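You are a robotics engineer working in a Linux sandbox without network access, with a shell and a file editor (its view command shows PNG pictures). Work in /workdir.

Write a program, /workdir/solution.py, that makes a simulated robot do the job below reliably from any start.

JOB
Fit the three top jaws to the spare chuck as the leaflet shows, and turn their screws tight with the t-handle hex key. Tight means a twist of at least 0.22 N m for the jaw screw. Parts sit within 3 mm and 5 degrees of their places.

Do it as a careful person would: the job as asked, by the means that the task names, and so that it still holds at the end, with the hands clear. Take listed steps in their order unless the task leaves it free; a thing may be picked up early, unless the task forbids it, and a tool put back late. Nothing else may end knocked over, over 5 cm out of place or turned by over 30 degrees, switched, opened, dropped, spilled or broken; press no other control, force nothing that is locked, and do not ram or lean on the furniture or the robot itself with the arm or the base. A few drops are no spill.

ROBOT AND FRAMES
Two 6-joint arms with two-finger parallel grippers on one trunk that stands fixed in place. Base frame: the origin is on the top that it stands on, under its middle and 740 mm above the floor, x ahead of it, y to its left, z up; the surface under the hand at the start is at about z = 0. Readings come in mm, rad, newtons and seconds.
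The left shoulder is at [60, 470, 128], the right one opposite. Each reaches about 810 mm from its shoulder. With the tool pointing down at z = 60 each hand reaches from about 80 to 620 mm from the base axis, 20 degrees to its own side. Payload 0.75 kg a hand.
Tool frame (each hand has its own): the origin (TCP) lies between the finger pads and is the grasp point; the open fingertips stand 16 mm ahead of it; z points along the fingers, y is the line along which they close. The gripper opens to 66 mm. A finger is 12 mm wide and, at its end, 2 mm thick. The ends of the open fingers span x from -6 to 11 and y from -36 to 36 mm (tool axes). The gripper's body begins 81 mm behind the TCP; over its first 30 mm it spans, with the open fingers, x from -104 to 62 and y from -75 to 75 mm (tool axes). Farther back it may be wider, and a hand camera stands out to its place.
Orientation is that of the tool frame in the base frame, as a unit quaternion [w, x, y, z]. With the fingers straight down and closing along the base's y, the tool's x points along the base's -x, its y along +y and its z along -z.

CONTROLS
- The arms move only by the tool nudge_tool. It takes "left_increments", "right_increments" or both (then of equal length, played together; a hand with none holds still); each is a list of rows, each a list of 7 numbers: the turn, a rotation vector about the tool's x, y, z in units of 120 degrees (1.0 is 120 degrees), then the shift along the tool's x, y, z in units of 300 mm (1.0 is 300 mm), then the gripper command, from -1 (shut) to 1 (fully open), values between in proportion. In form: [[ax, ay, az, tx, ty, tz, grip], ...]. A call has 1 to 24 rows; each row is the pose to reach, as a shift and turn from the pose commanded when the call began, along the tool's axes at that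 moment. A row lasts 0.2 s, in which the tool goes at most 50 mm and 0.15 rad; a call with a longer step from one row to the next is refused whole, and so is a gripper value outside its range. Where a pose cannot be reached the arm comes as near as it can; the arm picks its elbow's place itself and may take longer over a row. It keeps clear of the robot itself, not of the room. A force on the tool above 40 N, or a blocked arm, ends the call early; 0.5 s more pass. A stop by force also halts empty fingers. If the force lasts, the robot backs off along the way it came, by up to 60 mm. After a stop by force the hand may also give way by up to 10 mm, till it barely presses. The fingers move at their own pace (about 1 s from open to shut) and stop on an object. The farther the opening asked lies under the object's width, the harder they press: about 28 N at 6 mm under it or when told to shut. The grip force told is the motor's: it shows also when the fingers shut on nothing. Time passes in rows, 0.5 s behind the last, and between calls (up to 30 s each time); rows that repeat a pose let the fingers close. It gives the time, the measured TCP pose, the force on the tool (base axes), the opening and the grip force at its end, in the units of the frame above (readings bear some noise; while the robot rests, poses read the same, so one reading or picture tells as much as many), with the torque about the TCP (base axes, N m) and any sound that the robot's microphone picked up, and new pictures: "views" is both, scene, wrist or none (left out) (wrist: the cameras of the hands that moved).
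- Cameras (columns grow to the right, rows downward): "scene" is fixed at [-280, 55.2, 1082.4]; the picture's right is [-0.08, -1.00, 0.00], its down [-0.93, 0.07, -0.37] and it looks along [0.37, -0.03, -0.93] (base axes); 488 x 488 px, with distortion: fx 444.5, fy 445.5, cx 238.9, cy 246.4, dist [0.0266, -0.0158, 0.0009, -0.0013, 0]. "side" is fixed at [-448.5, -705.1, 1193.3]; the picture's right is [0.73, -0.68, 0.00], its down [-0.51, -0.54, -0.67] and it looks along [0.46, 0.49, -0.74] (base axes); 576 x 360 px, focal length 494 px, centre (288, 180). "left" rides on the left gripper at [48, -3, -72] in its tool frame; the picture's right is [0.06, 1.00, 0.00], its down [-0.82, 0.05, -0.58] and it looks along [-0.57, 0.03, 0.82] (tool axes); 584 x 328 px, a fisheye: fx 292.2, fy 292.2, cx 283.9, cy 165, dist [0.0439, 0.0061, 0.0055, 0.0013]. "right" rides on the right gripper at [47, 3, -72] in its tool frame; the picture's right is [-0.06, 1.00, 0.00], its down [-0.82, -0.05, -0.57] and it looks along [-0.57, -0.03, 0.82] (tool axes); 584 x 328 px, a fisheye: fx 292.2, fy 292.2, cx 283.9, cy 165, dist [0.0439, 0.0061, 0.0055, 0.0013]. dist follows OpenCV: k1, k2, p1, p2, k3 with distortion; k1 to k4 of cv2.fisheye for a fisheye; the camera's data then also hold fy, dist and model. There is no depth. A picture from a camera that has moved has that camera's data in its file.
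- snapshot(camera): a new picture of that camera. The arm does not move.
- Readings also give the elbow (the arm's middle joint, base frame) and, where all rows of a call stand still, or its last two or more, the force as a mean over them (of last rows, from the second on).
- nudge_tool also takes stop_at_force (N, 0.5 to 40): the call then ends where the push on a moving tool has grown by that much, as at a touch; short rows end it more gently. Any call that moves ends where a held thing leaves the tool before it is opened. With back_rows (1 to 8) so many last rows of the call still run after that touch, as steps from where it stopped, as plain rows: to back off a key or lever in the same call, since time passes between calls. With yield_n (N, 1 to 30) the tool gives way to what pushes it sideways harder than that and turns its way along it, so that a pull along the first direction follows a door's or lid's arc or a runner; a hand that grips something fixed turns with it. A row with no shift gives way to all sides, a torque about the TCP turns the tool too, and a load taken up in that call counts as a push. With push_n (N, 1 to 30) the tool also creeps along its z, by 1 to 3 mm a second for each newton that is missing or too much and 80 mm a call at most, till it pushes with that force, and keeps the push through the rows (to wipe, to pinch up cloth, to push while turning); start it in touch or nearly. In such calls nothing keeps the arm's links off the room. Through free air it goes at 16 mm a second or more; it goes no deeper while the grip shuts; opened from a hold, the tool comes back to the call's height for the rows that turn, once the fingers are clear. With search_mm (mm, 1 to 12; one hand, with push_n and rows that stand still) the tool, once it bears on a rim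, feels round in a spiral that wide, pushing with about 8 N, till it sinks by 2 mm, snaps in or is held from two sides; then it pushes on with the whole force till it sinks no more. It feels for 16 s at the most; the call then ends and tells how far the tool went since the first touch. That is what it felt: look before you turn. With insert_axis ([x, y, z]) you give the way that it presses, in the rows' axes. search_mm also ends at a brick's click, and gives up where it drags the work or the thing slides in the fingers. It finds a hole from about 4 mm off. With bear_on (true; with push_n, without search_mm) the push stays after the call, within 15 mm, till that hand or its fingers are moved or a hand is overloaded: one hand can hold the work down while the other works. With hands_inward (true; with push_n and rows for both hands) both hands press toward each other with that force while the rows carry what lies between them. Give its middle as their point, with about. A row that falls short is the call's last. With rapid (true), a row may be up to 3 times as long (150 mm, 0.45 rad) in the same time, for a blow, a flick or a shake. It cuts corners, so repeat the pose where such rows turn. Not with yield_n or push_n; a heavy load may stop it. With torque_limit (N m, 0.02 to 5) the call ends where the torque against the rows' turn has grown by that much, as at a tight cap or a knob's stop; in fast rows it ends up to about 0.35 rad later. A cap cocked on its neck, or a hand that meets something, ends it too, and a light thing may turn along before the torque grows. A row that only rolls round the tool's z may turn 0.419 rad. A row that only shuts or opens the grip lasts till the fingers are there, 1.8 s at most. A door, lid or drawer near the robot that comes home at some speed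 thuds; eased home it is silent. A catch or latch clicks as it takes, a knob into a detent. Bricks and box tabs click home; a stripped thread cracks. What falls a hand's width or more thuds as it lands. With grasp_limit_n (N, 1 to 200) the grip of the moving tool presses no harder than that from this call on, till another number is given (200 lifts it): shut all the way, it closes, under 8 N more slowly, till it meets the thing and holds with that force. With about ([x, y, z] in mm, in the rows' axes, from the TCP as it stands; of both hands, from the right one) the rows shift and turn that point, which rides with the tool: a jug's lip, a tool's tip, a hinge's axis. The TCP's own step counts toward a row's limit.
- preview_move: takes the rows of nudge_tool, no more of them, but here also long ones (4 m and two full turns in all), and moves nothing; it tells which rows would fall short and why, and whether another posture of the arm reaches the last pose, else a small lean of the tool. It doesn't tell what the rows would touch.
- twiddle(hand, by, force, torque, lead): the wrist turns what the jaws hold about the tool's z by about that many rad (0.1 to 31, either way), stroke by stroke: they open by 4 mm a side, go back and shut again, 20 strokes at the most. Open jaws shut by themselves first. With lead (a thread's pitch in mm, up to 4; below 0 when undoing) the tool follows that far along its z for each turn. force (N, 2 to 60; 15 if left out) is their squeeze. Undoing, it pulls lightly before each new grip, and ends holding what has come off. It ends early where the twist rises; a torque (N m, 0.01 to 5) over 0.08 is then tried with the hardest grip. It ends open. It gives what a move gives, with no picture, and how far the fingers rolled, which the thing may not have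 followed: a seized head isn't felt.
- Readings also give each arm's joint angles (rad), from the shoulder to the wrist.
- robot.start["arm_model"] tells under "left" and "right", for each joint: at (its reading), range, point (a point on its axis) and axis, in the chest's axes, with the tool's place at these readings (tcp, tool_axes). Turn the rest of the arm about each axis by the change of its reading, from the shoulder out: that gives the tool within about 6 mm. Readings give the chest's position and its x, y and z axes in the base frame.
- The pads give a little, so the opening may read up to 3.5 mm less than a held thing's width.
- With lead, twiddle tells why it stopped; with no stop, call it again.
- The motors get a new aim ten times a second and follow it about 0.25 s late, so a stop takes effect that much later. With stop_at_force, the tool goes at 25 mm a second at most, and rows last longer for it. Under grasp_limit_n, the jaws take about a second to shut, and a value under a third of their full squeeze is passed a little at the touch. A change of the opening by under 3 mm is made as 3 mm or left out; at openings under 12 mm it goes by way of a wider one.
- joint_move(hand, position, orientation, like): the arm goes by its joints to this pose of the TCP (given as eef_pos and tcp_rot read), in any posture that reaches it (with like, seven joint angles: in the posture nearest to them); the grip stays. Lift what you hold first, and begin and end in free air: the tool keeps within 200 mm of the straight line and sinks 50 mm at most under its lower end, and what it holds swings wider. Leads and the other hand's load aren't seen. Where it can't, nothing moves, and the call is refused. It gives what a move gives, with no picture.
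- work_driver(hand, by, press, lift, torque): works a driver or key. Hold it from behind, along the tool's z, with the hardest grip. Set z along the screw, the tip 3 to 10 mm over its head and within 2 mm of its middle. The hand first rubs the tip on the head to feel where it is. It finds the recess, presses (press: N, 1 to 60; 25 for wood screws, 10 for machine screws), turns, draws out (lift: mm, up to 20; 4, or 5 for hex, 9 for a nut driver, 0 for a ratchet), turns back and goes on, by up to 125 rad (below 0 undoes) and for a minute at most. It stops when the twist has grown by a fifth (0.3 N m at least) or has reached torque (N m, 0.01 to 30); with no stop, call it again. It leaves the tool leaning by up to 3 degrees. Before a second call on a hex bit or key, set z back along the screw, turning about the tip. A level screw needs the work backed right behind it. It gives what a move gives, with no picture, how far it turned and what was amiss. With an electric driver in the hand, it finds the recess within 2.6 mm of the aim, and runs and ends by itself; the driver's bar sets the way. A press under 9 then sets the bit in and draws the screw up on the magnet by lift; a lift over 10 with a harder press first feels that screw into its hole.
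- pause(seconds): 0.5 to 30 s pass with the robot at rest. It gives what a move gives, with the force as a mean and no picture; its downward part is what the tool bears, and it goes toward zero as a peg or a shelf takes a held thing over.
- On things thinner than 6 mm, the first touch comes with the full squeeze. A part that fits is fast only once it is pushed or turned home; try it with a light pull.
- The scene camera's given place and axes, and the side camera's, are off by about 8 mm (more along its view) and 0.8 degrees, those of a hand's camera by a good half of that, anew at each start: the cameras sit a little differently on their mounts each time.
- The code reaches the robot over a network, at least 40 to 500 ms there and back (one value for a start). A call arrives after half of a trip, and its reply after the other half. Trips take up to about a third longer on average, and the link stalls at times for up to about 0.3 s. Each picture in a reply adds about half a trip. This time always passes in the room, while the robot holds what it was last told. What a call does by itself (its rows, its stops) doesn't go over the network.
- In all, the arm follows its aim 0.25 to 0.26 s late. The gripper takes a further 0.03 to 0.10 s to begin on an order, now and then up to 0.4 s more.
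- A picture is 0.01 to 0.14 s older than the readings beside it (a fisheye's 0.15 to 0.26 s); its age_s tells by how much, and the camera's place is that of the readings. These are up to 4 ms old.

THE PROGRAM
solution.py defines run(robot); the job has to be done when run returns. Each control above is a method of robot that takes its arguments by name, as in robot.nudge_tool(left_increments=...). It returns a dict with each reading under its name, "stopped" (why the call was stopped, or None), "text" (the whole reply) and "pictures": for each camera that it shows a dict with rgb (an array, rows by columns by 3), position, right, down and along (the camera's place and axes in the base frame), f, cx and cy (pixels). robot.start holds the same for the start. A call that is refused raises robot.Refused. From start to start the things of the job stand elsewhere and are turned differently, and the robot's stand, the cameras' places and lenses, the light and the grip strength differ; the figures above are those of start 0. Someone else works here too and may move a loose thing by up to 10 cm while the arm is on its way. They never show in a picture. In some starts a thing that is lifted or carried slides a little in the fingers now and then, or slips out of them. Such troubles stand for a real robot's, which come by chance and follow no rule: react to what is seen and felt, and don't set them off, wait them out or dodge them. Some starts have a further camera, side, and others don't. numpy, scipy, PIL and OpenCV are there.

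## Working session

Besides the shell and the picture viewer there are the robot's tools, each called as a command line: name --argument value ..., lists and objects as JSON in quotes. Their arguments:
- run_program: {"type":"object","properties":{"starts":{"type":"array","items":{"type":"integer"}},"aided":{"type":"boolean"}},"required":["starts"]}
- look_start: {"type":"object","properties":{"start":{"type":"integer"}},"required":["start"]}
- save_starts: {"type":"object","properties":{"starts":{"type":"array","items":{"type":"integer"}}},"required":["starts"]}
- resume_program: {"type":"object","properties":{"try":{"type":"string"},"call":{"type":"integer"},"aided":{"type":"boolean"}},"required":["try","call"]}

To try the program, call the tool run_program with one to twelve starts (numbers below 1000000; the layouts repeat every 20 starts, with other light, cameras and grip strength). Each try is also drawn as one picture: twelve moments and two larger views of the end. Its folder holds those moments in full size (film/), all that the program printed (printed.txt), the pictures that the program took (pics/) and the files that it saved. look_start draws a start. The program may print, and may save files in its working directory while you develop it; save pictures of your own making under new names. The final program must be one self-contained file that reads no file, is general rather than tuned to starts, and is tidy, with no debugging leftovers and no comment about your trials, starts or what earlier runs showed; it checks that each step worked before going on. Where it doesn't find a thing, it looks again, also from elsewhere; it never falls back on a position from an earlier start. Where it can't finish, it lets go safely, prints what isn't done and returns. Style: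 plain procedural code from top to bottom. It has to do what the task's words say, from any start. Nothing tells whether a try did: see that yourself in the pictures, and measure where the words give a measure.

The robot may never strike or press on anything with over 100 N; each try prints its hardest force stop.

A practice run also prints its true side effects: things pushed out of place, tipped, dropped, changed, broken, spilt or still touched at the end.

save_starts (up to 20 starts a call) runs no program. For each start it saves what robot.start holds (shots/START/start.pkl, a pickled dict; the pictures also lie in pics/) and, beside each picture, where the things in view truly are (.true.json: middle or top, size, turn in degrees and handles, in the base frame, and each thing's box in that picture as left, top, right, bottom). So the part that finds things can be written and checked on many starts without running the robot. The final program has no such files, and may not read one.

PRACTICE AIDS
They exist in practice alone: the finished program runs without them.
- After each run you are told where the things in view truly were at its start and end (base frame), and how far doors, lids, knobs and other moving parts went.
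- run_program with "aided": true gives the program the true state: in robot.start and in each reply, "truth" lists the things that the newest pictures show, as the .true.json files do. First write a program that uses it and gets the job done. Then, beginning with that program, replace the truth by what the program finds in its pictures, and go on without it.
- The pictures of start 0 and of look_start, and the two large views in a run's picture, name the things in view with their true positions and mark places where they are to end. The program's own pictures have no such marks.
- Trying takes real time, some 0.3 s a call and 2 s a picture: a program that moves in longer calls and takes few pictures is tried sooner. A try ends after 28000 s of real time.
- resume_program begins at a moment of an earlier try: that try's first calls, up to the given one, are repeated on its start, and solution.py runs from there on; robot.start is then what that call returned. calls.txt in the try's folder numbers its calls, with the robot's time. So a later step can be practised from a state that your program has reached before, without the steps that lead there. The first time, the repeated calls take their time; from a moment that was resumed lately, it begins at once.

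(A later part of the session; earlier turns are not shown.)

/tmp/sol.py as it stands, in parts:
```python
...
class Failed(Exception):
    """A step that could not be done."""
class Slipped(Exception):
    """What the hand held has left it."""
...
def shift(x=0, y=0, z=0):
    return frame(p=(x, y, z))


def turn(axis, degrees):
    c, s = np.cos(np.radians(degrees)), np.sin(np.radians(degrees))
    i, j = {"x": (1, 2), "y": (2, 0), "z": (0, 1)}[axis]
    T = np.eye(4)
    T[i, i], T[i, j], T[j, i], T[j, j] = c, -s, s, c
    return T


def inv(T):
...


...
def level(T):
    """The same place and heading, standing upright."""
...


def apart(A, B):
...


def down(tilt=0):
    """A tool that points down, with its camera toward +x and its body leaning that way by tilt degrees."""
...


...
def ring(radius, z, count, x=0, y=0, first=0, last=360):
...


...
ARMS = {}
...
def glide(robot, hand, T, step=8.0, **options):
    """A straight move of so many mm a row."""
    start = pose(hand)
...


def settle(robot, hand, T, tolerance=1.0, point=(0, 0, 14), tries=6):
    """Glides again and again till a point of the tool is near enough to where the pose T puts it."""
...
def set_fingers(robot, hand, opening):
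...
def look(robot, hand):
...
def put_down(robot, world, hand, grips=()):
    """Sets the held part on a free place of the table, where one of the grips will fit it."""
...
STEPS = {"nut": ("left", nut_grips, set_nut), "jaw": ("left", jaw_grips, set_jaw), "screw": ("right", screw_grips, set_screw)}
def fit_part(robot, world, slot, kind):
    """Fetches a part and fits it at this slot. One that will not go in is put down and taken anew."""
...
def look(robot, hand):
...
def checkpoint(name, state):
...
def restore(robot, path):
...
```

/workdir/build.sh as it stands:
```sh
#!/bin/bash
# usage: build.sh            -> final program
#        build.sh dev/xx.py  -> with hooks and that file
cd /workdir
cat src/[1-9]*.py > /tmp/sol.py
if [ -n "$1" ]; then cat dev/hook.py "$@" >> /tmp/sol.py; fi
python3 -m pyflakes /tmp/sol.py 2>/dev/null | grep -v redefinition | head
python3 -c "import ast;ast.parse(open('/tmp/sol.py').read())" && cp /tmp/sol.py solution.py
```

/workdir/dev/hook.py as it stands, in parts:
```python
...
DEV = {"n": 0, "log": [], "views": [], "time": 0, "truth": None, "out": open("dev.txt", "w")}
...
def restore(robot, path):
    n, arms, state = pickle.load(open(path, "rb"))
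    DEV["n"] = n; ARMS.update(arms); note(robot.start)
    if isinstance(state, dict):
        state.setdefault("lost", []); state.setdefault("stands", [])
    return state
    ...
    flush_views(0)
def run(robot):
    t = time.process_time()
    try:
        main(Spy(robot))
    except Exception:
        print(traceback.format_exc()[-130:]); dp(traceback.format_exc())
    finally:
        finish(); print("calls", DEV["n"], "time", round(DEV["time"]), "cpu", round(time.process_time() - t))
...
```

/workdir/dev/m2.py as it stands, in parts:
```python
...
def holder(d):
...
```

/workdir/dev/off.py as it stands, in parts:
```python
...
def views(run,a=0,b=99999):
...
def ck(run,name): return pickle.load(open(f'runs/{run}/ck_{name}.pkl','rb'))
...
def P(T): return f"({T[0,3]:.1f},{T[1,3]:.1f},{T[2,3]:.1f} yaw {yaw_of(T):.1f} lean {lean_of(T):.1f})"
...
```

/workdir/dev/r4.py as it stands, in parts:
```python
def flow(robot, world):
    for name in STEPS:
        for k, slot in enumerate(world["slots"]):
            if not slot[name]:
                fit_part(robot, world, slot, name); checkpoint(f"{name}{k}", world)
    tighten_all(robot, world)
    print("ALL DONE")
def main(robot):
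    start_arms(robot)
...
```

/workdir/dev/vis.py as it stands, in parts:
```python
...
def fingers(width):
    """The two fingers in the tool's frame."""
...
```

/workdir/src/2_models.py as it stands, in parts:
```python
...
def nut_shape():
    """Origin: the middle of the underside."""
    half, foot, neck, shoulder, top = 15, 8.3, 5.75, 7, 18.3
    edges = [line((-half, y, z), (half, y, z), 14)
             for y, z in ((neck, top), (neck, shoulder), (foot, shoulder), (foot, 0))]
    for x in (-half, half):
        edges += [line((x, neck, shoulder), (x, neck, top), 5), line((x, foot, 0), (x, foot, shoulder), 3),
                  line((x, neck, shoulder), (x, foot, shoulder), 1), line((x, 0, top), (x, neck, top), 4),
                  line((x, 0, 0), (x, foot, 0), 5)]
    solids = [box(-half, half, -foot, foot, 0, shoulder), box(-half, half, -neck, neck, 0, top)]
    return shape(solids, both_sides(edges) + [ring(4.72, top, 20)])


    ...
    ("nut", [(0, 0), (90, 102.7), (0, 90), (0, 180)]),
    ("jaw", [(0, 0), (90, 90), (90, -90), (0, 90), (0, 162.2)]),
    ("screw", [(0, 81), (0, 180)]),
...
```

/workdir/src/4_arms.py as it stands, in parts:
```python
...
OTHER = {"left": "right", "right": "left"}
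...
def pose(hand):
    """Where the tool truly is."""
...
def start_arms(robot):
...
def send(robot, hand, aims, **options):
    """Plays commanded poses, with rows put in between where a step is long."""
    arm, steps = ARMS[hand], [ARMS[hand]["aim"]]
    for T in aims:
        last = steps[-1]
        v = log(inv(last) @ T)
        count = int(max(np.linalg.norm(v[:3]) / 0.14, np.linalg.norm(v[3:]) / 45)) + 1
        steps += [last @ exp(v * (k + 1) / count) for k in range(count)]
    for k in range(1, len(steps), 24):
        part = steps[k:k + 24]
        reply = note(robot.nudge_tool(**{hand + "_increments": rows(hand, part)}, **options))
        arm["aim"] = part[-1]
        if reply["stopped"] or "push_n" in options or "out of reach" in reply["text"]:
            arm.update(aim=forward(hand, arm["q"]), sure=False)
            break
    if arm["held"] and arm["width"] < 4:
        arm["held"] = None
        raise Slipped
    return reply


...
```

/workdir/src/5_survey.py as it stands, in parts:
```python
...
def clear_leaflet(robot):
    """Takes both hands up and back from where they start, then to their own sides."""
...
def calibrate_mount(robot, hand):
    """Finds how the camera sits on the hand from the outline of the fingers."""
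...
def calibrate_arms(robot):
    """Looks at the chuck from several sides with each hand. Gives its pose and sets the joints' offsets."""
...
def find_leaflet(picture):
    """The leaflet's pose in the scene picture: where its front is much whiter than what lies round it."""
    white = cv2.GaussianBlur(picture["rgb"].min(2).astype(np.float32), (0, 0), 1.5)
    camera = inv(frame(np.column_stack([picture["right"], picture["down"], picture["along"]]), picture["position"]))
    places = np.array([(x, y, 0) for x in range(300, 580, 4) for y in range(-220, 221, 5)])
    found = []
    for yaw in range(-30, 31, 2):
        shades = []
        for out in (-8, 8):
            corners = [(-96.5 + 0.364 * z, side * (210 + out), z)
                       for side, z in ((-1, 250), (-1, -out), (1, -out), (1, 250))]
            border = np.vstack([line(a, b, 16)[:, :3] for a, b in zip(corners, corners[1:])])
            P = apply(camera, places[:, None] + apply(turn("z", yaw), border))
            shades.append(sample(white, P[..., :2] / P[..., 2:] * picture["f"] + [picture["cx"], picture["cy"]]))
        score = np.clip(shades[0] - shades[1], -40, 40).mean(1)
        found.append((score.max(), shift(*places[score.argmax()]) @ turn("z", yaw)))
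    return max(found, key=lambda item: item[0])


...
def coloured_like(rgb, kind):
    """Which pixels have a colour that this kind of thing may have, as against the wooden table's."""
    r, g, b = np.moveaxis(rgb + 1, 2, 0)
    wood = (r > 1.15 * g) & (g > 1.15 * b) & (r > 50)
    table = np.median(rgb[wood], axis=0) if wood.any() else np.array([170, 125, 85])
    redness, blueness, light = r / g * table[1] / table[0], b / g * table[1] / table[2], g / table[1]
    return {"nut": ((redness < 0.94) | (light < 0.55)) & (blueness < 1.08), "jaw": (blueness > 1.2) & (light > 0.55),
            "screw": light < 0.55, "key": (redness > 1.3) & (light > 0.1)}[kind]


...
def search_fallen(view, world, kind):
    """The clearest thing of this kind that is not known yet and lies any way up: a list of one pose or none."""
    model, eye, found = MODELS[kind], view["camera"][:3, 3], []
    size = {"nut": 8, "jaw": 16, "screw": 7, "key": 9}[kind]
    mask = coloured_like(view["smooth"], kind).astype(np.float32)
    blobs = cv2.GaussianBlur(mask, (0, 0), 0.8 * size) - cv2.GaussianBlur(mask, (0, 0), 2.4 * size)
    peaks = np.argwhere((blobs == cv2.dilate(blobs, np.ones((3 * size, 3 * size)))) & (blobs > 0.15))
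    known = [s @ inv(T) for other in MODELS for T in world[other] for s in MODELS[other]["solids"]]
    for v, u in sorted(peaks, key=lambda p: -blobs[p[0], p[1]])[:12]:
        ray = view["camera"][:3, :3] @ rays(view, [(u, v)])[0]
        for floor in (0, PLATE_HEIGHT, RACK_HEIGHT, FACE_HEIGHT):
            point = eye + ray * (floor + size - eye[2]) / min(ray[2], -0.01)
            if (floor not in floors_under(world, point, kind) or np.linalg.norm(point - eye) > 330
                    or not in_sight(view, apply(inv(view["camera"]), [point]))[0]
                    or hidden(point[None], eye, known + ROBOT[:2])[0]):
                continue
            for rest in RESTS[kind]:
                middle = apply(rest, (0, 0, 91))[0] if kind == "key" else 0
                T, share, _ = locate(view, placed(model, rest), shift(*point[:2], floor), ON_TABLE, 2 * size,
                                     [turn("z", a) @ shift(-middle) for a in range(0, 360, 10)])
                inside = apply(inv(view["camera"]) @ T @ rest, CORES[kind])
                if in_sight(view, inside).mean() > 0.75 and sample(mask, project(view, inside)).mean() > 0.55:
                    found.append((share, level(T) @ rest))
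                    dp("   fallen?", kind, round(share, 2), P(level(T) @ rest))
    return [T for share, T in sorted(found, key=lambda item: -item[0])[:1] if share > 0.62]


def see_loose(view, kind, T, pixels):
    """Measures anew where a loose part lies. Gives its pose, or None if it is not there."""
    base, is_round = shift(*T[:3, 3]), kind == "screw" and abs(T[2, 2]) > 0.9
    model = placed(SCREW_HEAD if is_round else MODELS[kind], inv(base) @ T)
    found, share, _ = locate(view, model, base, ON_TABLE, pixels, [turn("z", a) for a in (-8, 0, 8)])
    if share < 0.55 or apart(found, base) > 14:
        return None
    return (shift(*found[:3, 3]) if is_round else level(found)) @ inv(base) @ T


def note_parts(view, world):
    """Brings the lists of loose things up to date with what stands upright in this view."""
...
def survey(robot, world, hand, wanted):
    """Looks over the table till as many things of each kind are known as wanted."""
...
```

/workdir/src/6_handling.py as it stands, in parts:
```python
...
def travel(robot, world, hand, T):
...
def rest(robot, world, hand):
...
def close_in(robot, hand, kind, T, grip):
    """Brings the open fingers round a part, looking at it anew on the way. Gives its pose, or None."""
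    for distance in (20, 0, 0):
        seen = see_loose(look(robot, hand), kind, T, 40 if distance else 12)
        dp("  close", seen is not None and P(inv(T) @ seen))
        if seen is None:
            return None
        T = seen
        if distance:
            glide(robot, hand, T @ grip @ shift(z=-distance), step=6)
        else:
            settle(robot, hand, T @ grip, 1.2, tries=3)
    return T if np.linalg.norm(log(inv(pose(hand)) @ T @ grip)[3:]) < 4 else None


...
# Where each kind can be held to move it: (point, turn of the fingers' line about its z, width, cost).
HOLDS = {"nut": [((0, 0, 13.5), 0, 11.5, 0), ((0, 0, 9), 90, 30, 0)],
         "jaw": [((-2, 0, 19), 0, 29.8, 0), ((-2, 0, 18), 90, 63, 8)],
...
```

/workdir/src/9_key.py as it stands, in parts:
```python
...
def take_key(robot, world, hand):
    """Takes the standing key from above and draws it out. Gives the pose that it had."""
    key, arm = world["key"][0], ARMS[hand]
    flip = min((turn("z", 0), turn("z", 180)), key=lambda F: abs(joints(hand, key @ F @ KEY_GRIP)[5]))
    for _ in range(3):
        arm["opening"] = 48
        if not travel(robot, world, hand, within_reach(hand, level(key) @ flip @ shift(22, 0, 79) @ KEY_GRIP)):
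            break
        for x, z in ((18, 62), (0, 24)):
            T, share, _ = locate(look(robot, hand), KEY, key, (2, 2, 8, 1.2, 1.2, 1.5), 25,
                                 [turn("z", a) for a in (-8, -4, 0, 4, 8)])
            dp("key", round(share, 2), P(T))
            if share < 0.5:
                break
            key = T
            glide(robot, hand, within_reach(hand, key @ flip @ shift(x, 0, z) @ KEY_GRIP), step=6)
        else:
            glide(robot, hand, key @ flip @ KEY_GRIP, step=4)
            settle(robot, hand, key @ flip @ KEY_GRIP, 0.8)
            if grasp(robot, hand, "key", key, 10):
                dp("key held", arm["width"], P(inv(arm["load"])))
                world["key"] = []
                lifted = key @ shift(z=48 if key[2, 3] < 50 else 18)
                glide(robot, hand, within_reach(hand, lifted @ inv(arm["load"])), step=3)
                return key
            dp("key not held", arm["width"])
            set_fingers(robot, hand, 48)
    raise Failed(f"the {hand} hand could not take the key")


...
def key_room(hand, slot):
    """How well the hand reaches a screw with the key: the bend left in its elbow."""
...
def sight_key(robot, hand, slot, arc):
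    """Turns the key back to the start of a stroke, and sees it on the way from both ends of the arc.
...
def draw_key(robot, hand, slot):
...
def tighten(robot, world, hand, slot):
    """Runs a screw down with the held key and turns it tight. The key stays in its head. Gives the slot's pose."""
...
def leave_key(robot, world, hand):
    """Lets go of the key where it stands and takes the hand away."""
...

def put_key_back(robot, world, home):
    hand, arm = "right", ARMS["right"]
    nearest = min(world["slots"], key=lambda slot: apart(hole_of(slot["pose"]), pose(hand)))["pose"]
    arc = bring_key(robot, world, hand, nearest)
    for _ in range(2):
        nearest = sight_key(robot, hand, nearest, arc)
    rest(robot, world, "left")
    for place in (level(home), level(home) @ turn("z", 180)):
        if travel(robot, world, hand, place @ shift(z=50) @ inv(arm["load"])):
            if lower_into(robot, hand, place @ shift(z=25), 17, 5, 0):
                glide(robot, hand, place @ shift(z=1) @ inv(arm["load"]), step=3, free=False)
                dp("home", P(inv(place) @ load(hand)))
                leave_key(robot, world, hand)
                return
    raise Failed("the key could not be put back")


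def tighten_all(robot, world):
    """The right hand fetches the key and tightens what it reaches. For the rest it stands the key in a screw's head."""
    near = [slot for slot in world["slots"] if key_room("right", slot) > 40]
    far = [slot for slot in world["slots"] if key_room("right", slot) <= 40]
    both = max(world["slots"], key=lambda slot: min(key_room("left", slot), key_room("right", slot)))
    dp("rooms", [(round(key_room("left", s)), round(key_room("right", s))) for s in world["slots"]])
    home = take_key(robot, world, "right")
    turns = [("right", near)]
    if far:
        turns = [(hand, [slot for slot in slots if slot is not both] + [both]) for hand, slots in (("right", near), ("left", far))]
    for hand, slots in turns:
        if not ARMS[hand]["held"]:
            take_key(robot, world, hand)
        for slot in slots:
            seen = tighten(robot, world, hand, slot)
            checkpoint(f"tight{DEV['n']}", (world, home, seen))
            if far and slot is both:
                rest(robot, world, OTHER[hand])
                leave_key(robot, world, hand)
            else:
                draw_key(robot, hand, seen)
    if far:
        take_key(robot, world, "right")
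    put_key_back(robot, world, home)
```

View /workdir/v/a.png

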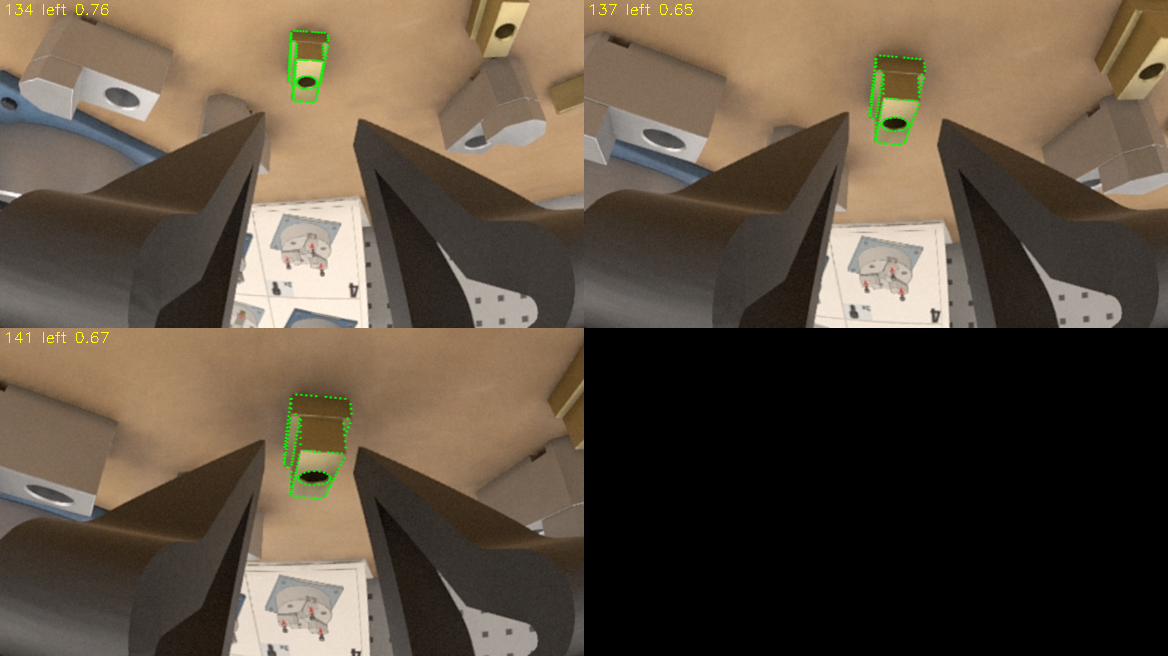

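```bash
cd /workdir && sed -i 's/"nut": \[((0, 0, 13.5), 0, 11.5, 0)/"nut": [((0, 0, 15.5), 0, 11.5, 0)/' src/6_handling.py && cat > dev/r7.py <<'E'
def main(robot):
    world = restore(robot, "/workdir/runs/033_start40/ck_spilt.pkl")
    travel(robot, world, "right", shift(120, -170, 75) @ turn("z", 200) @ down(10))
    set_fingers(robot, "right", 40); rest(robot, world, "right")
    world["nut"] = []
    world["lost"] = [np.array([250, 390])]
    for k in range(3):
        fit_part(robot, world, world["slots"][k], "nut")
    checkpoint("nuts", world)
    for k in range(3):
        fit_part(robot, world, world["slots"][k], "jaw")
    checkpoint("jaws", world)
    world["lost"] = [np.array([120, -170])]
    for k in range(3):
        fit_part(robot, world, world["slots"][k], "screw")
    print("OK")
E
./build.sh dev/r4.py dev/r7.py
```

```text
(no output)
```

resume_program --try "033_start40" --call 172

```text
start 40: the program ran to its end; ended at 1456 s after 848 calls; force stops 2, the hardest at 53 N; side effects: none; picture: runs/034_start40/film.png
truly, at the start (base frame, mm): t-nut middle [34.0, 176.0, 9.0], turned -36.0 degrees; top jaw middle [206.0, 184.0, 20.0], turned -16.0 degrees; t-nut middle [174.0, 255.0, 9.0], turned -34.0 degrees; top jaw middle [112.0, 175.0, 20.0], turned 20.0 degrees; t-nut middle [177.0, 342.0, 9.0], turned -16.0 degrees; top jaw middle [243.0, 339.0, 20.0], turned -35.0 degrees; jaw screw middle [50.0, -195.0, 21.0], turned -90.0 degrees; jaw screw middle [50.0, -240.0, 21.0], turned -90.0 degrees; jaw screw middle [50.0, -285.0, 21.0], turned -90.0 degrees; leaflet middle [463.0, -22.0, 133.0], turned -101.0 degrees; t-handle hex key middle [180.0, -250.0, 57.0], turned -90.0 degrees
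truly, at the end (base frame, mm): t-nut middle [194.0, 60.0, 72.0], turned 60.0 degrees; top jaw middle [186.0, 47.0, 98.0], turned 60.0 degrees; t-nut middle [91.0, 0.0, 72.0], turned 0.0 degrees; top jaw middle [187.0, -46.0, 98.0], turned -60.0 degrees; t-nut middle [195.0, -60.0, 72.0], turned 120.0 degrees; top jaw middle [106.0, 0.0, 98.0], turned 179.0 degrees; jaw screw middle [195.0, -60.0, 95.0], turned -45.0 degrees; jaw screw middle [194.0, 60.0, 95.0], turned 153.0 degrees; jaw screw middle [91.0, 0.0, 95.0], turned -39.0 degrees; leaflet middle [463.0, -22.0, 133.0], turned -101.0 degrees; t-handle hex key middle [180.0, -250.0, 57.0], turned -90.0 degrees
OK
calls 1020 time 1455 cpu 63
```

```bash
cd /workdir && grep -v -E "  close|corner|settled|touch|drawn|  in |  home|pushed|jaw at|lower|jawed|screw \(|pressed" runs/034_start40/dev.txt | cut -c1-190
```

```text
[186 320s]    fallen? nut 0.43 (268.4,402.7,-0.2 yaw 110.5 lean 0.0)
[186 320s]    fallen? nut 0.77 (258.5,398.7,9.6 yaw 110.3 lean 102.7)
[186 320s]    fallen? nut 0.44 (274.6,413.1,15.0 yaw -156.7 lean 90.0)
[186 320s]    fallen? nut 0.8 (268.1,402.2,16.8 yaw 110.4 lean 180.0)
[186 320s]    fallen? jaw 0.17 (190.0,242.8,15.1 yaw -117.2 lean 90.0)
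[186 320s]    fallen? jaw 0.31 (178.2,264.1,36.0 yaw -111.8 lean 162.2)
[186 320s]    fallen? jaw 0.31 (68.6,388.5,0.0 yaw -175.2 lean 0.0)
[186 320s]    fallen? jaw 0.41 (110.4,380.1,14.9 yaw -171.6 lean 90.0)
[186 320s]    fallen? jaw 0.31 (112.6,412.9,14.0 yaw -122.1 lean 90.0)
[186 320s]    fallen? jaw 0.26 (117.0,416.1,31.2 yaw -57.8 lean 90.0)
[186 320s]    fallen? jaw 0.36 (87.2,389.8,37.0 yaw -172.9 lean 162.2)
[186 320s]    fallen? jaw 0.23 (24.2,385.7,0.3 yaw 2.2 lean 0.0)
[186 320s]    fallen? jaw 0.28 (24.1,370.8,15.0 yaw 3.6 lean 90.0)
[199 344s]    fallen? jaw 0.39 (55.8,390.4,0.2 yaw 179.6 lean 0.0)
[199 344s]    fallen? jaw 0.39 (106.2,377.6,15.1 yaw -179.7 lean 90.0)
[199 344s]    fallen? jaw 0.49 (46.3,377.4,15.2 yaw -0.2 lean 90.0)
[199 344s]    fallen? jaw 0.45 (46.5,377.3,31.7 yaw 89.9 lean 90.0)
[199 344s]    fallen? jaw 0.51 (42.3,390.3,36.6 yaw -0.4 lean 162.2)
[199 344s]    fallen? jaw 0.4 (181.2,264.5,13.4 yaw -158.0 lean 90.0)
[211 365s]    fallen? jaw 0.36 (125.2,420.2,14.8 yaw 42.9 lean 90.0)
[211 365s]    fallen? jaw 0.4 (117.9,414.0,31.4 yaw -46.3 lean 90.0)
[217 375s]    fallen? jaw 0.22 (417.6,169.8,-0.4 yaw -98.4 lean 0.0)
[217 375s]    fallen? jaw 0.27 (433.3,128.6,15.4 yaw -107.6 lean 90.0)
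[217 375s]    fallen? jaw 0.2 (398.1,148.9,14.7 yaw -70.1 lean 90.0)
[217 375s]    fallen? jaw 0.28 (439.8,172.7,31.8 yaw 168.0 lean 90.0)
[223 385s]    fallen? jaw 0.22 (233.3,88.6,12.0 yaw 89.7 lean 0.0)
[223 385s]    fallen? jaw 0.24 (219.8,90.5,26.9 yaw 90.0 lean 90.0)
[223 385s]    fallen? jaw 0.24 (216.3,77.1,26.8 yaw -78.5 lean 90.0)
[223 385s]    fallen? jaw 0.32 (215.7,86.0,47.9 yaw -162.5 lean 162.2)
[229 397s]    fallen? jaw 0.32 (200.4,319.1,-2.6 yaw -71.1 lean 0.0)
[229 397s]    fallen? jaw 0.36 (222.0,301.6,15.1 yaw -160.9 lean 90.0)
[229 397s]    fallen? jaw 0.27 (228.4,290.9,14.2 yaw 16.2 lean 90.0)
[229 397s]    fallen? jaw 0.29 (201.0,301.8,30.9 yaw -152.1 lean 90.0)
[229 397s]    fallen? jaw 0.27 (141.5,441.3,-0.0 yaw 90.7 lean 0.0)
[229 397s]    fallen? jaw 0.33 (154.6,430.9,14.7 yaw 90.6 lean 90.0)
[229 397s]    fallen? jaw 0.37 (135.5,415.8,35.8 yaw -129.7 lean 162.2)
[235 408s]    fallen? jaw 0.33 (211.9,280.6,14.8 yaw -71.3 lean 90.0)
[235 408s]    fallen? jaw 0.31 (218.0,269.3,15.6 yaw 108.0 lean 90.0)
[241 417s]    fallen? jaw 0.31 (210.5,38.4,11.7 yaw -39.5 lean 0.0)
[241 417s]    fallen? jaw 0.38 (201.2,19.4,26.9 yaw 129.4 lean 90.0)
[241 417s]    fallen? jaw 0.29 (206.3,96.4,26.8 yaw 179.6 lean 90.0)
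[241 417s]    fallen? jaw 0.33 (196.6,21.4,43.6 yaw 52.9 lean 90.0)
[241 417s]    fallen? jaw 0.39 (232.1,333.7,14.2 yaw 18.9 lean 90.0)
[241 417s]    fallen? jaw 0.34 (180.7,291.1,31.1 yaw 18.5 lean 90.0)
[241 417s]    fallen? jaw 0.36 (232.7,314.3,36.4 yaw -161.7 lean 162.2)
[241 417s]    fallen? jaw 0.33 (196.1,309.0,15.3 yaw 18.8 lean 90.0)
[241 417s]    fallen? jaw 0.35 (177.5,290.2,33.6 yaw 18.5 lean 90.0)
[241 417s]    fallen? jaw 0.44 (200.8,297.6,36.4 yaw -162.4 lean 162.2)
[241 417s]    fallen? jaw 0.45 (94.4,85.7,27.0 yaw 89.5 lean 90.0)
[241 417s]    fallen? jaw 0.63 (81.5,81.4,48.2 yaw 89.5 lean 162.2)
[241 417s] survey {'nut': [(177, 255, -1, 0), (181, 342, -1, 0), (268, 402, 17, 180)], 'jaw': [(247, 340, 0, 0), (114, 176, 0, 0), (81, 81, 48, 162)]}
[258 417s] choose_grip ('(176.8,254.6,-1.3 yaw -35.5 lean 0.0)', 33, -35, 11.5)
[276 451s] pick [(11.4, '(-4.0,0.4,27.1 yaw 0.2 lean 146.5)')]
[302 499s] see_nut 0.69 [28.8  0.2 -0.1] [75.5 62.1 35.6]
[310 502s] choose_grip ('(181.2,341.9,-1.1 yaw -16.1 lean 0.0)', 20, -16, 11.5)
[328 529s] pick [(11.4, '(-8.6,0.2,25.4 yaw 0.1 lean 160.7)')]
[357 581s] see_nut 0.75 [29.3  0.2  0.7] [125.  103.7  62.7]
[365 584s] choose_grip None
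[366 584s] choose_grip ('(268.1,402.2,16.8 yaw 110.4 lean 180.0)', 38, -160, 30)
[375 608s] pick False
[382 620s]    fallen? nut 0.32 (268.6,402.8,-0.4 yaw 109.8 lean 0.0)
[382 620s]    fallen? nut 0.81 (258.4,398.5,9.5 yaw 110.4 lean 102.7)
[382 620s]    fallen? nut 0.53 (256.2,405.7,15.5 yaw 20.1 lean 90.0)
[382 620s]    fallen? nut 0.8 (267.9,403.0,19.9 yaw 110.0 lean 180.0)
[382 620s] survey {'nut': [(258, 399, 9, 103)], 'jaw': [(248, 336, 1, 0), (114, 176, 0, 0), (81, 81, 48, 162)]}
[389 620s] choose_grip None
[390 620s] choose_grip ('(258.4,398.5,9.5 yaw 110.4 lean 102.7)', 38, -160, 30)
[408 652s] pick [(29.3, '(-0.1,9.0,16.6 yaw 90.6 lean 115.3)')]
[413 667s] put down (237.9,226.4,3.8 yaw 149.9 lean 26.7) 38 26.684500260456925
[415 670s]   STOP nudge_tool stopped in row 1 (left hand): the force on the tool passed its limit at 43 N (the readings are from after the stop); the commanded pose is now the measured one
[424 686s] survey {'nut': [(248, 210, -1, 0)], 'jaw': [(248, 336, 1, 0), (114, 176, 0, 0), (81, 81, 48, 162)]}
[432 686s] choose_grip ('(247.6,209.7,-1.2 yaw 134.1 lean 0.0)', 27, 134, 11.5)
[452 716s] pick [(11.4, '(-4.5,0.2,25.8 yaw -0.1 lean 153.7)')]
[486 786s] see_nut 0.64 [29.6  0.2  0.3] [90.6 73.6 44. ]
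[487 788s] checkpoint nuts
[498 788s] choose_grip ('(248.2,336.3,0.9 yaw -34.9 lean 0.0)', 10, 145, 29.8)
[512 815s] pick False
[518 823s] survey {'nut': [], 'jaw': [(247, 337, 1, 0), (114, 176, 0, 0), (81, 81, 48, 162)]}
[529 823s] choose_grip ('(247.5,336.6,1.0 yaw -34.8 lean 0.0)', 10, 145, 29.8)
[545 848s] pick [(29.6, '(-0.0,-0.2,21.8 yaw -179.9 lean 169.9)')]
[574 891s] jaw sits 0.78 (0.3,0.9,0.2 yaw -0.1 lean 0.8)
[581 891s] choose_grip ('(113.9,175.9,-0.5 yaw 19.6 lean 0.0)', 10, -160, 29.8)
[602 924s] pick [(29.6, '(-0.6,-0.2,23.3 yaw 179.7 lean 169.7)')]
[645 982s] jaw sits 0.74 (0.0,-0.3,-0.3 yaw -0.3 lean 0.5)
[654 982s] choose_grip None
[654 982s] choose_grip None
[751 1136s] survey {'nut': [], 'jaw': []}
[760 1136s] choose_grip None
[766 1147s]    fallen? jaw 0.49 (191.0,238.5,-3.4 yaw -80.1 lean 0.0)
[766 1147s]    fallen? jaw 0.87 (204.7,244.9,15.8 yaw -79.8 lean 90.0)
[766 1147s]    fallen? jaw 0.67 (177.8,239.8,14.9 yaw -80.4 lean 90.0)
[766 1147s]    fallen? jaw 0.54 (190.8,239.3,31.6 yaw 100.0 lean 90.0)
[766 1147s]    fallen? jaw 0.71 (189.7,245.5,36.0 yaw 99.9 lean 162.2)
[766 1147s] survey {'nut': [], 'jaw': [(205, 245, 16, 90)]}
[775 1147s] choose_grip None
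[776 1147s] choose_grip ('(204.7,244.9,15.8 yaw -79.8 lean 90.0)', 38, 10, 63)
[796 1179s] pick [(62.3, '(-0.0,6.1,27.8 yaw 89.8 lean 128.0)')]
[801 1193s] put down (164.7,232.9,3.6 yaw -59.9 lean 14.0) 38 13.995538418773688
[810 1210s] survey {'nut': [], 'jaw': [(162, 230, 1, 0)]}
[820 1210s] choose_grip ('(162.5,230.0,0.6 yaw -59.2 lean 0.0)', 10, 121, 29.8)
[839 1237s] pick [(29.6, '(-0.9,-0.3,22.6 yaw 179.7 lean 169.9)')]
[862 1270s] jaw sits 0.68 (0.2,0.8,-0.1 yaw -0.1 lean 0.4)
[862 1270s] checkpoint jaws
[871 1285s] survey {'screw': [(50, -195, 6, 0), (119, -170, 6, 0), (49, -286, 6, 0)], 'key': [(178, -252, 7, 0)]}
[889 1285s] choose_grip ('(49.0,-286.2,6.3 yaw -150.0 lean 0.0)', 0, -150, 15.6)
[904 1314s] pick [(15.2, '(-4.3,-0.0,39.3 yaw -0.3 lean 178.2)')]
[905 1314s] heading 270
[926 1345s] stands 0.82 (0.2,-0.4,3.9 yaw 0.0 lean 0.9)
[936 1345s] choose_grip ('(49.7,-195.0,6.3 yaw -150.0 lean 0.0)', 0, -150, 15.6)
[952 1372s] pick [(15.6, '(-3.0,0.0,37.0 yaw -0.0 lean 178.3)')]
[953 1372s] heading 255
[972 1399s] stands 0.78 (0.4,0.1,4.1 yaw -0.0 lean 1.1)
[982 1399s] choose_grip ('(119.1,-169.6,5.9 yaw -150.0 lean 0.0)', 20, -150, 15.6)
[998 1425s] pick [(14.8, '(1.1,-0.0,37.5 yaw -0.1 lean 158.9)')]
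[999 1425s] heading 255
[1020 1455s] stands 0.69 (0.3,0.1,2.7 yaw 0.0 lean 0.8)
```

```bash
cd /workdir && grep STOP runs/034_start40/dev.txt | cut -c1-150; python3 dev/lg.py 034_start40 left 412 417 | cut -c1-150;  python3 dev/lg.py 034_start40 left 503 512 | cut -c1-130; grep -E "^\[(50[0-9]|51[0-2]) " runs/034_start40/dev.txt | cut -c1-100; python3 dev/show.py 034_start40 v/a.png 2 1 229 241 505-511 raw
```

```text
[415 670s]   STOP nudge_tool stopped in row 1 (left hand): the force on the tool passed its limit at 43 N (the readings are from after the stop); the 
412 nudge 19  663.7 [239.4, 234.0, 173.8] F [-1.4, 4.1, -0.9] w 29.3 33.4 stops so far: 1, the hardest at 53 N
413 nudge 12  666.9 [241.4, 234.8, 44.9] F [0.5, -1.2, 0.9] w 29.3 33.1 stops so far: 1, the hardest at 53 N
414 nudge 9  669.5 [246.9, 234.9, 38.2] F [2.1, 0.2, 37.6] w 29.3 32.9 stops so far: 1, the hardest at 53 N
415 nudge 2  670.5 [249.7, 233.0, 38.8] F [0.5, -0.4, -0.7] w 46.4 0.1 stops so far: 2, the hardest at 53 N stopped in row 1 (left hand): the force on
416 nudge 8  672.9 [223.5, 205.5, 69.8] F [-0.1, 1.8, -2.0] w 47.1 0.1 stops so far: 2, the hardest at 53 N
417 preview_move every row is in reach
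503 pause 0  802.8 [236.9, 347.2, 77.8] F [0.5, 0.0, 3.4] w 47.5 0.0 stops so far: 2, the hardest at 53 N
504 snapshot 
505 nudge 8  805.6 [241.3, 345.6, 42.4] F [0.0, 1.3, 2.5] w 47.5 0.1 stops so far: 2, the hardest at 53 N
506 pause 0  806.9 [241.5, 345.4, 42.1] F [-0.3, 0.0, 1.5] w 47.5 0.1 stops so far: 2, the hardest at 53 N
507 snapshot 
508 nudge 4  808.9 [246.0, 342.2, 23.0] F [1.5, 0.3, 2.7] w 47.5 0.1 stops so far: 2, the hardest at 53 N
509 nudge 2  810.1 [244.9, 342.6, 22.0] F [4.0, -2.5, -1.4] w 47.5 0.1 stops so far: 2, the hardest at 53 N
510 pause 0  811.4 [244.5, 342.8, 21.8] F [3.6, -2.6, -0.6] w 47.5 0.0 stops so far: 2, the hardest at 53 N
511 snapshot 
512 nudge 12  815.0 [230.7, 350.7, 99.1] F [0.7, -1.0, -2.7] w 47.5 0.0 stops so far: 2, the hardest at 53 N
[504 803s]   close (-0.7,0.6,-0.2 yaw -0.2 lean 0.0)
[507 807s]   close (0.5,0.2,0.3 yaw -0.1 lean 0.0)
[511 811s]   close False
[512 815s] pick False
```

View /workdir/v/a.png

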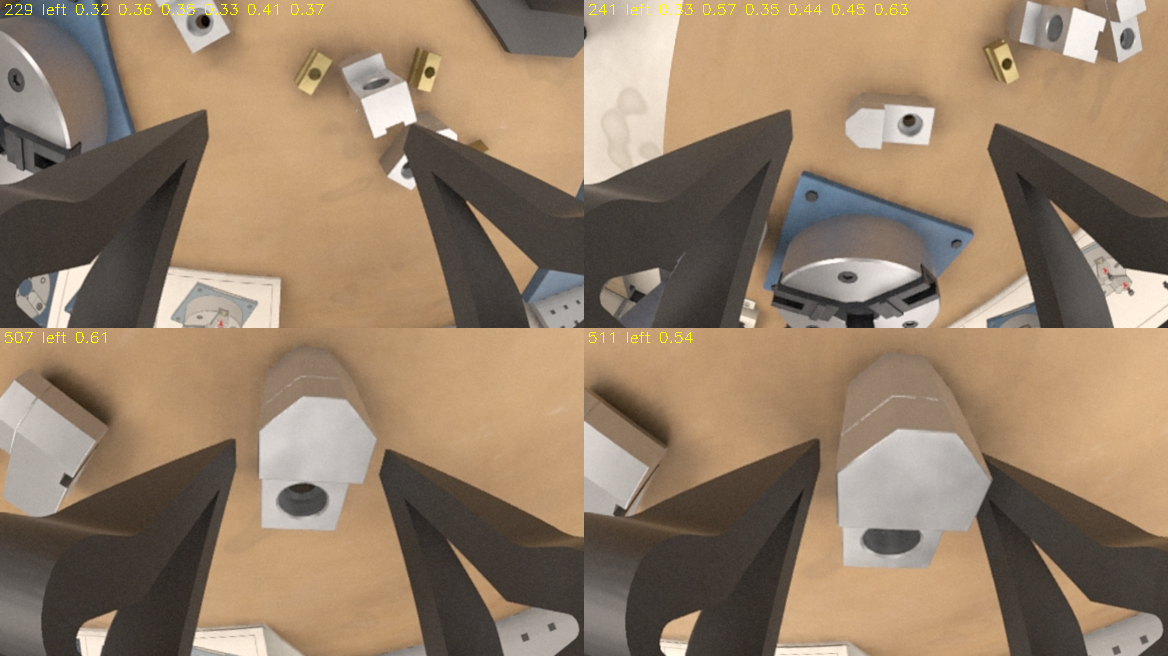

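```bash
cd /workdir && python3 dev/lg.py 034_start40 left 172 420 | grep -B3 -A2 -m1 "stops so far" | cut -c1-330; python3 dev/lg.py 034_start40 right 172 182 | cut -c1-200
```

```text
173 preview_move every row is in reach
174 nudge 0  298.5 [166.8, 293.7, 86.8] F [0.4, 0.5, -2.0] w 49.8 0.1 stops so far: 1, the hardest at 53 N
175 nudge 0  301.3 [166.7, 293.0, 87.1] F [-0.3, -0.5, -3.3] w 49.8 0.1 stops so far: 1, the hardest at 53 N
176 nudge 0  303.1 [166.6, 292.7, 87.4] F [0.6, -0.9, -2.3] w 49.8 0.0 stops so far: 1, the hardest at 53 N
173 preview_move every row is in reach
174 nudge 14  298.5 [119.0, -172.0, 174.7] F [-0.7, -3.6, -2.1] w 14.8 32.9 stops so far: 1, the hardest at 53 N
175 nudge 10  301.3 [118.9, -169.6, 77.1] F [0.2, 0.5, 2.3] w 14.8 33.2 stops so far: 1, the hardest at 53 N
176 nudge 2  303.1 [118.9, -169.3, 76.5] F [-0.1, 1.3, 1.9] w 39.5 0.0 stops so far: 1, the hardest at 53 N
177 preview_move every row is in reach
178 nudge 8  305.8 [116.4, -169.6, 175.1] F [0.4, 0.1, -2.1] w 39.5 0.0 stops so far: 1, the hardest at 53 N
179 nudge 14  309.4 [198.5, -328.2, 233.6] F [1.9, 3.3, 1.8] w 39.5 0.1 stops so far: 1, the hardest at 53 N
180 nudge 2  310.6 [197.5, -329.2, 233.5] F [1.4, 0.3, 2.1] w 39.5 0.1 stops so far: 1, the hardest at 53 N
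181 preview_move every row is in reach
182 nudge 0  313.1 [197.2, -329.4, 233.0] F [1.4, 0.1, 1.6] w 39.5 0.0 stops so far: 1, the hardest at 53 N
```

```bash
cd /workdir && python3 - <<'E'
def sub(f,a,b):
    s=open(f).read(); assert s.count(a)==1,(f,a,s.count(a)); open(f,'w').write(s.replace(a,b))
sub('src/2_models.py','''(90, -90), (0, 90), (0, 162.2)]''','''(90, -90), (0, 90), (0, -90), (0, 162.2)]''')
sub('src/2_models.py','''[ring(4.72, top, 20)])''','''[ring(4.72, top, 20), ring(4.72, 0, 20)])''')
sub('src/5_survey.py','''[:1] if share > 0.62]''','''[:1] if share > 0.67]''')
sub('src/5_survey.py','''                    dp("   fallen?", kind, round(share, 2), P(level(T) @ rest))
''','''                    dp("   fallen?", kind, round(share, 2), P(level(T) @ rest)) if share > 0.55 else 0
''')
sub('src/5_survey.py','''    if share < 0.55 or apart(found, base) > 14:''','''    if share < 0.5 or apart(found, base) > 14:''')
sub('src/6_handling.py','''    for distance in (20, 0, 0):
        seen = see_loose(look(robot, hand), kind, T, 40 if distance else 12)
        dp("  close", seen is not None and P(inv(T) @ seen))
        if seen is None:
            return None
        T = seen
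        if distance:
            glide(robot, hand, T @ grip @ shift(z=-distance), step=6)
        else:
            settle(robot, hand, T @ grip, 1.2, tries=3)
''','''    for distance, pixels in ((20, 40), (0, 12)):
        T = see_loose(look(robot, hand), kind, T, pixels)
        if T is None:
            return None
        glide(robot, hand, T @ grip @ shift(z=-distance), step=6)
    seen = see_loose(look(robot, hand), kind, T, 6)
    dp("  close", seen is not None and P(inv(T) @ seen))
    if seen is not None and np.linalg.norm(seen[:3, 3] - T[:3, 3]) < 4:
        T = seen
    settle(robot, hand, T @ grip, tries=4)
''')
E
cat > dev/t1.py <<'E'
exec(open('dev/off.py').read())
def dp(*a): print(*a)
run,ckrun,ckn,a,b,kinds=sys.argv[1],sys.argv[2],sys.argv[3],int(sys.argv[4]),int(sys.argv[5]),sys.argv[6].split(',')
n,arms,world=ck(ckrun,ckn); ARMS.update(arms)
for v in views(run,a,b):
    if v['width']<60: continue
    w=dict(world,nut=[],jaw=[],screw=[],key=[] if 'key' in kinds else world['key'],stands=list(world['stands'])); note_parts(v,w)
    t=time.time(); print('view',v['n'],P(v['tool']),{k:len(w[k]) for k in kinds})
    for k in kinds: print(' ',k,[P(T) for T in search_fallen(v,w,k)],round(time.time()-t,1))
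E
python3 dev/t1.py 034_start40 033_start40 spilt 180 260 nut,jaw 2>&1 | grep -v "\[\]" | cut -c1-120
```

```text
view 186 (250.4,388.4,156.4 yaw 89.9 lean 174.8) {'nut': 0, 'jaw': 1}
   fallen? nut 0.66 (258.5,398.7,9.6 yaw 110.2 lean 102.7)
   fallen? nut 0.64 (268.1,402.2,16.9 yaw 110.4 lean 180.0)
view 192 (270.3,388.9,157.0 yaw 170.3 lean 175.0) {'nut': 0, 'jaw': 1}
   fallen? nut 0.67 (258.3,398.6,9.2 yaw 110.1 lean 102.7)
view 199 (290.7,389.9,155.6 yaw 10.0 lean 174.6) {'nut': 1, 'jaw': 1}
   fallen? nut 0.9 (258.3,398.3,10.7 yaw 109.9 lean 102.7)
   fallen? nut 0.64 (267.2,405.0,14.6 yaw -70.1 lean 90.0)
   fallen? nut 0.58 (267.8,401.7,18.5 yaw 109.6 lean 180.0)
  nut ['(258.3,398.3,10.7 yaw 109.9 lean 102.7)'] 0.6
   fallen? jaw 0.58 (70.1,390.3,32.0 yaw -0.5 lean 90.0)
   fallen? jaw 0.69 (205.9,296.1,31.5 yaw 19.1 lean 90.0)
  jaw ['(205.9,296.1,31.5 yaw 19.1 lean 90.0)'] 1.3
view 205 (290.7,329.1,156.5 yaw 89.7 lean 174.9) {'nut': 1, 'jaw': 1}
view 211 (290.3,450.6,156.7 yaw 90.0 lean 175.0) {'nut': 0, 'jaw': 1}
   fallen? nut 0.9 (259.2,397.1,8.4 yaw 110.8 lean 102.7)
  nut ['(259.2,397.1,8.4 yaw 110.8 lean 102.7)'] 0.3
view 217 (361.1,389.8,156.0 yaw 10.0 lean 174.9) {'nut': 0, 'jaw': 1}
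   fallen? nut 0.67 (258.1,397.3,10.2 yaw 110.3 lean 102.7)
  nut ['(258.1,397.3,10.2 yaw 110.3 lean 102.7)'] 0.5
view 223 (151.4,280.4,155.0 yaw 10.1 lean 175.1) {'nut': 2, 'jaw': 0}
view 229 (170.4,239.7,156.4 yaw 170.1 lean 175.0) {'nut': 2, 'jaw': 0}
   fallen? jaw 0.68 (205.0,298.5,32.0 yaw 19.0 lean 90.0)
  jaw ['(205.0,298.5,32.0 yaw 19.0 lean 90.0)'] 1.3
view 235 (150.4,330.3,155.7 yaw 90.0 lean 174.9) {'nut': 1, 'jaw': 2}
   fallen? nut 0.59 (177.4,253.1,-1.0 yaw -35.5 lean 0.0)
   fallen? jaw 0.71 (205.9,298.4,31.3 yaw 18.8 lean 90.0)
  jaw ['(205.9,298.4,31.3 yaw 18.8 lean 90.0)'] 0.7
view 241 (90.7,209.1,156.0 yaw 110.0 lean 175.1) {'nut': 1, 'jaw': 2}
   fallen? jaw 0.72 (177.7,290.0,33.1 yaw -163.0 lean 90.0)
   fallen? jaw 0.74 (204.2,299.5,32.5 yaw 18.8 lean 90.0)
   fallen? jaw 0.63 (81.5,81.4,48.2 yaw 89.5 lean 162.2)
  jaw ['(204.2,299.5,32.5 yaw 18.8 lean 90.0)'] 1.5
```

```bash
cd /workdir && python3 - <<'E'
def sub(f,a,b):
    s=open(f).read(); assert s.count(a)==1,(f,a,s.count(a)); open(f,'w').write(s.replace(a,b))
sub('src/5_survey.py','''"jaw": (blueness > 1.2) & (light > 0.55),
            "screw"''','''
            "jaw": (blueness > 1.2) & (redness > 0.6) & (light > 0.55), "screw"''')
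s=open('src/5_survey.py').read().replace('(blueness < 1.08), \n','(blueness < 1.08),\n'); open('src/5_survey.py','w').write(s)
f='src/9_key.py'
s=open(f).read()
a=s.index('def tighten_all')
s=s[:a]+'''def work_key(robot, world):
    """The right hand fetches the key and tightens what it reaches. For the rest it stands the key in a screw's head."""
    loose = [slot for slot in world["slots"] if not slot["tight"]]
    near = [slot for slot in loose if key_room("right", slot) > 40]
    far = [slot for slot in loose if key_room("right", slot) <= 40]
    both = max(world["slots"], key=lambda slot: min(key_room("left", slot), key_room("right", slot)))
    turns = [("right", near)]
    if far:
        turns = [(hand, [slot for slot in slots if slot is not both] + [both])
                 for hand, slots in (("right", near), ("left", far))]
    for hand, slots in turns:
        take_key(robot, world, hand)
        for slot in slots:
            seen = tighten(robot, world, hand, slot)
            checkpoint(f"tight{DEV['n']}", world)
            if far and slot is both:
                rest(robot, world, OTHER[hand])
                leave_key(robot, world, hand)
            else:
                draw_key(robot, hand, seen)
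    if far:
        take_key(robot, world, "right")
    put_key_back(robot, world)


def tighten_all(robot, world):
    """Does the work with the key, and takes it up again if the key slips out of the fingers."""
    for _ in range(5):
        try:
            survey(robot, world, "right", {"key": 1})
            if world["key"]:
                return work_key(robot, world)
        except Slipped as slip:
            dp("SLIPPED", P(pose(slip.args[0])))
            world["lost"].append(pose(slip.args[0])[:2, 3])
            rest(robot, world, "left")
    raise Failed("the key was not found")


# ------------------------------------------------------------------ the job

def let_go(robot, world):
    """Sets down whatever is still held and takes both hands clear."""
    for hand, arm in ARMS.items():
        try:
            if arm["held"] == "key":
                put_key_back(robot, world)
            elif arm["held"]:
                put_down(robot, world, hand)
            rest(robot, world, hand)
        except (Failed, Slipped, robot.Refused) as trouble:
            print(f"The {hand} hand could not be cleared: {trouble}")


def run(robot):
    world = {"leaflet": find_leaflet(robot.start["pictures"]["scene"]), "slots": [], "stands": [], "lost": [],
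             "home": None, "nut": [], "jaw": [], "screw": [], "key": []}
    start_arms(robot)
    try:
        clear_leaflet(robot)
        for hand in ARMS:
            calibrate_mount(robot, hand)
        world["chuck"] = calibrate_arms(robot)
        dp("chuck", P(world["chuck"]), ARMS["left"]["offset"], ARMS["right"]["offset"])
        for T in sorted([world["chuck"] @ turn("z", a) for a in (0, 120, 240)], key=lambda T: T[0, 0] + 0.3 * T[1, 0]):
            world["slots"].append({"pose": T, "nut": False, "jaw": False, "screw": False, "tight": False})
        checkpoint("cal", world)
        for kind in STEPS:
            for slot in world["slots"]:
                fit_part(robot, world, slot, kind)
                checkpoint(f"{kind}{sum(s[kind] for s in world['slots']) - 1}", world)
        tighten_all(robot, world)
        print("All three jaws are fitted and tight, and the key is back in its holder.")
    except (Failed, robot.Refused) as trouble:
        print(f"Stopped: {trouble}.")
        dp(traceback.format_exc())
        for step, words in (("nut", "T-nuts not in their slots"), ("jaw", "jaws not set"),
                            ("screw", "screws not put in"), ("tight", "screws not tight")):
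            print(f"{words}: {3 - sum(slot[step] for slot in world['slots'])}")
        if world["slots"]:
            let_go(robot, world)
'''
s=s.replace('def put_key_back(robot, world, home):\n    hand, arm = "right", ARMS["right"]','def put_key_back(robot, world):\n    hand, arm, home = "right", ARMS["right"], world["home"]')
s=s.replace('''        nearest = sight_key(robot, hand, nearest, arc)
''','''        seen = sight_key(robot, hand, nearest, arc)
        nearest = nearest if seen is None else seen
''')
s=s.replace('''                world["key"] = []
''','''                world["key"] = []
                if world["home"] is None:
                    world["home"] = key
''').replace('''                return key
''','''                return
''').replace(''' and draws it out. Gives the pose that it had."""''',''' and draws it out."""''')
open(f,'w').write(s)
sub('src/4_arms.py','''        raise Slipped
''','''        raise Slipped(hand)
''')
sub('src/5_survey.py','''    return max(found, key=lambda item: item[0])
''','''    return max(found, key=lambda item: item[0])[1]
''')
s=open('dev/hook.py').read()
s=s.replace('def run(robot):\n','main = run\ndef run(robot):\n').replace('state.setdefault("stands", [])','state.setdefault("stands", []); state.setdefault("home", None)')
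open('dev/hook.py','w').write(s)
open('dev/r4.py','w').write('''def flow(robot, world):
    for name in STEPS:
        for k, slot in enumerate(world["slots"]):
            if not slot[name]:
                fit_part(robot, world, slot, name); checkpoint(f"{name}{k}", world)
    tighten_all(robot, world)
    print("ALL DONE")
''')
E
./build.sh dev/r4.py; cat > dev/brief.sh <<'E'
#!/bin/bash
# notable lines of runs
for r in "$@"; do echo "== $r $(tail -1 $r/printed.txt)"; grep -E "SLIPPED|STOP|pick False|choose_grip None|put down|fallen|Error|Failed|not held" $r/dev.txt | cut -c1-110 | head -${N:-12}; done
E
chmod +x dev/brief.sh
```

```text
(no output)
```

run_program --starts '[50]'

```text
start 50: the program ran to its end; ended at 1539 s after 1125 calls; force stops 0; side effects: none; picture: runs/035_start50/film.png
truly, at the start (base frame, mm): t-nut middle [112.0, 117.0, 9.0], turned -39.0 degrees; top jaw middle [155.0, 188.0, 20.0], turned 21.0 degrees; t-nut middle [27.0, 243.0, 9.0], turned 2.0 degrees; top jaw middle [286.0, 254.0, 20.0], turned 3.0 degrees; t-nut middle [72.0, 297.0, 9.0], turned 6.0 degrees; top jaw middle [215.0, 321.0, 20.0], turned 32.0 degrees; jaw screw middle [50.0, -195.0, 21.0], turned -90.0 degrees; jaw screw middle [50.0, -240.0, 21.0], turned -90.0 degrees; jaw screw middle [50.0, -285.0, 21.0], turned -90.0 degrees; t-handle hex key middle [180.0, -250.0, 57.0], turned -90.0 degrees; leaflet middle [412.0, -117.0, 133.0], turned -78.0 degrees
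truly, at the end (base frame, mm): t-nut middle [195.0, 60.0, 72.0], turned 60.0 degrees; top jaw middle [187.0, 47.0, 98.0], turned 59.0 degrees; t-nut middle [91.0, 0.0, 72.0], turned 180.0 degrees; top jaw middle [106.0, 0.0, 98.0], turned 180.0 degrees; t-nut middle [195.0, -60.0, 72.0], turned -62.0 degrees; top jaw middle [187.0, -47.0, 98.0], turned -60.0 degrees; jaw screw middle [195.0, -60.0, 91.0], turned -22.0 degrees; jaw screw middle [91.0, 0.0, 91.0], turned 12.0 degrees; jaw screw middle [195.0, 60.0, 91.0], turned 25.0 degrees; t-handle hex key middle [180.0, -249.0, 57.0], turned -90.0 degrees; leaflet middle [412.0, -117.0, 133.0], turned -78.0 degrees
All three jaws are fitted and tight, and the key is back in its holder.
calls 1125 time 1539 cpu 39
```

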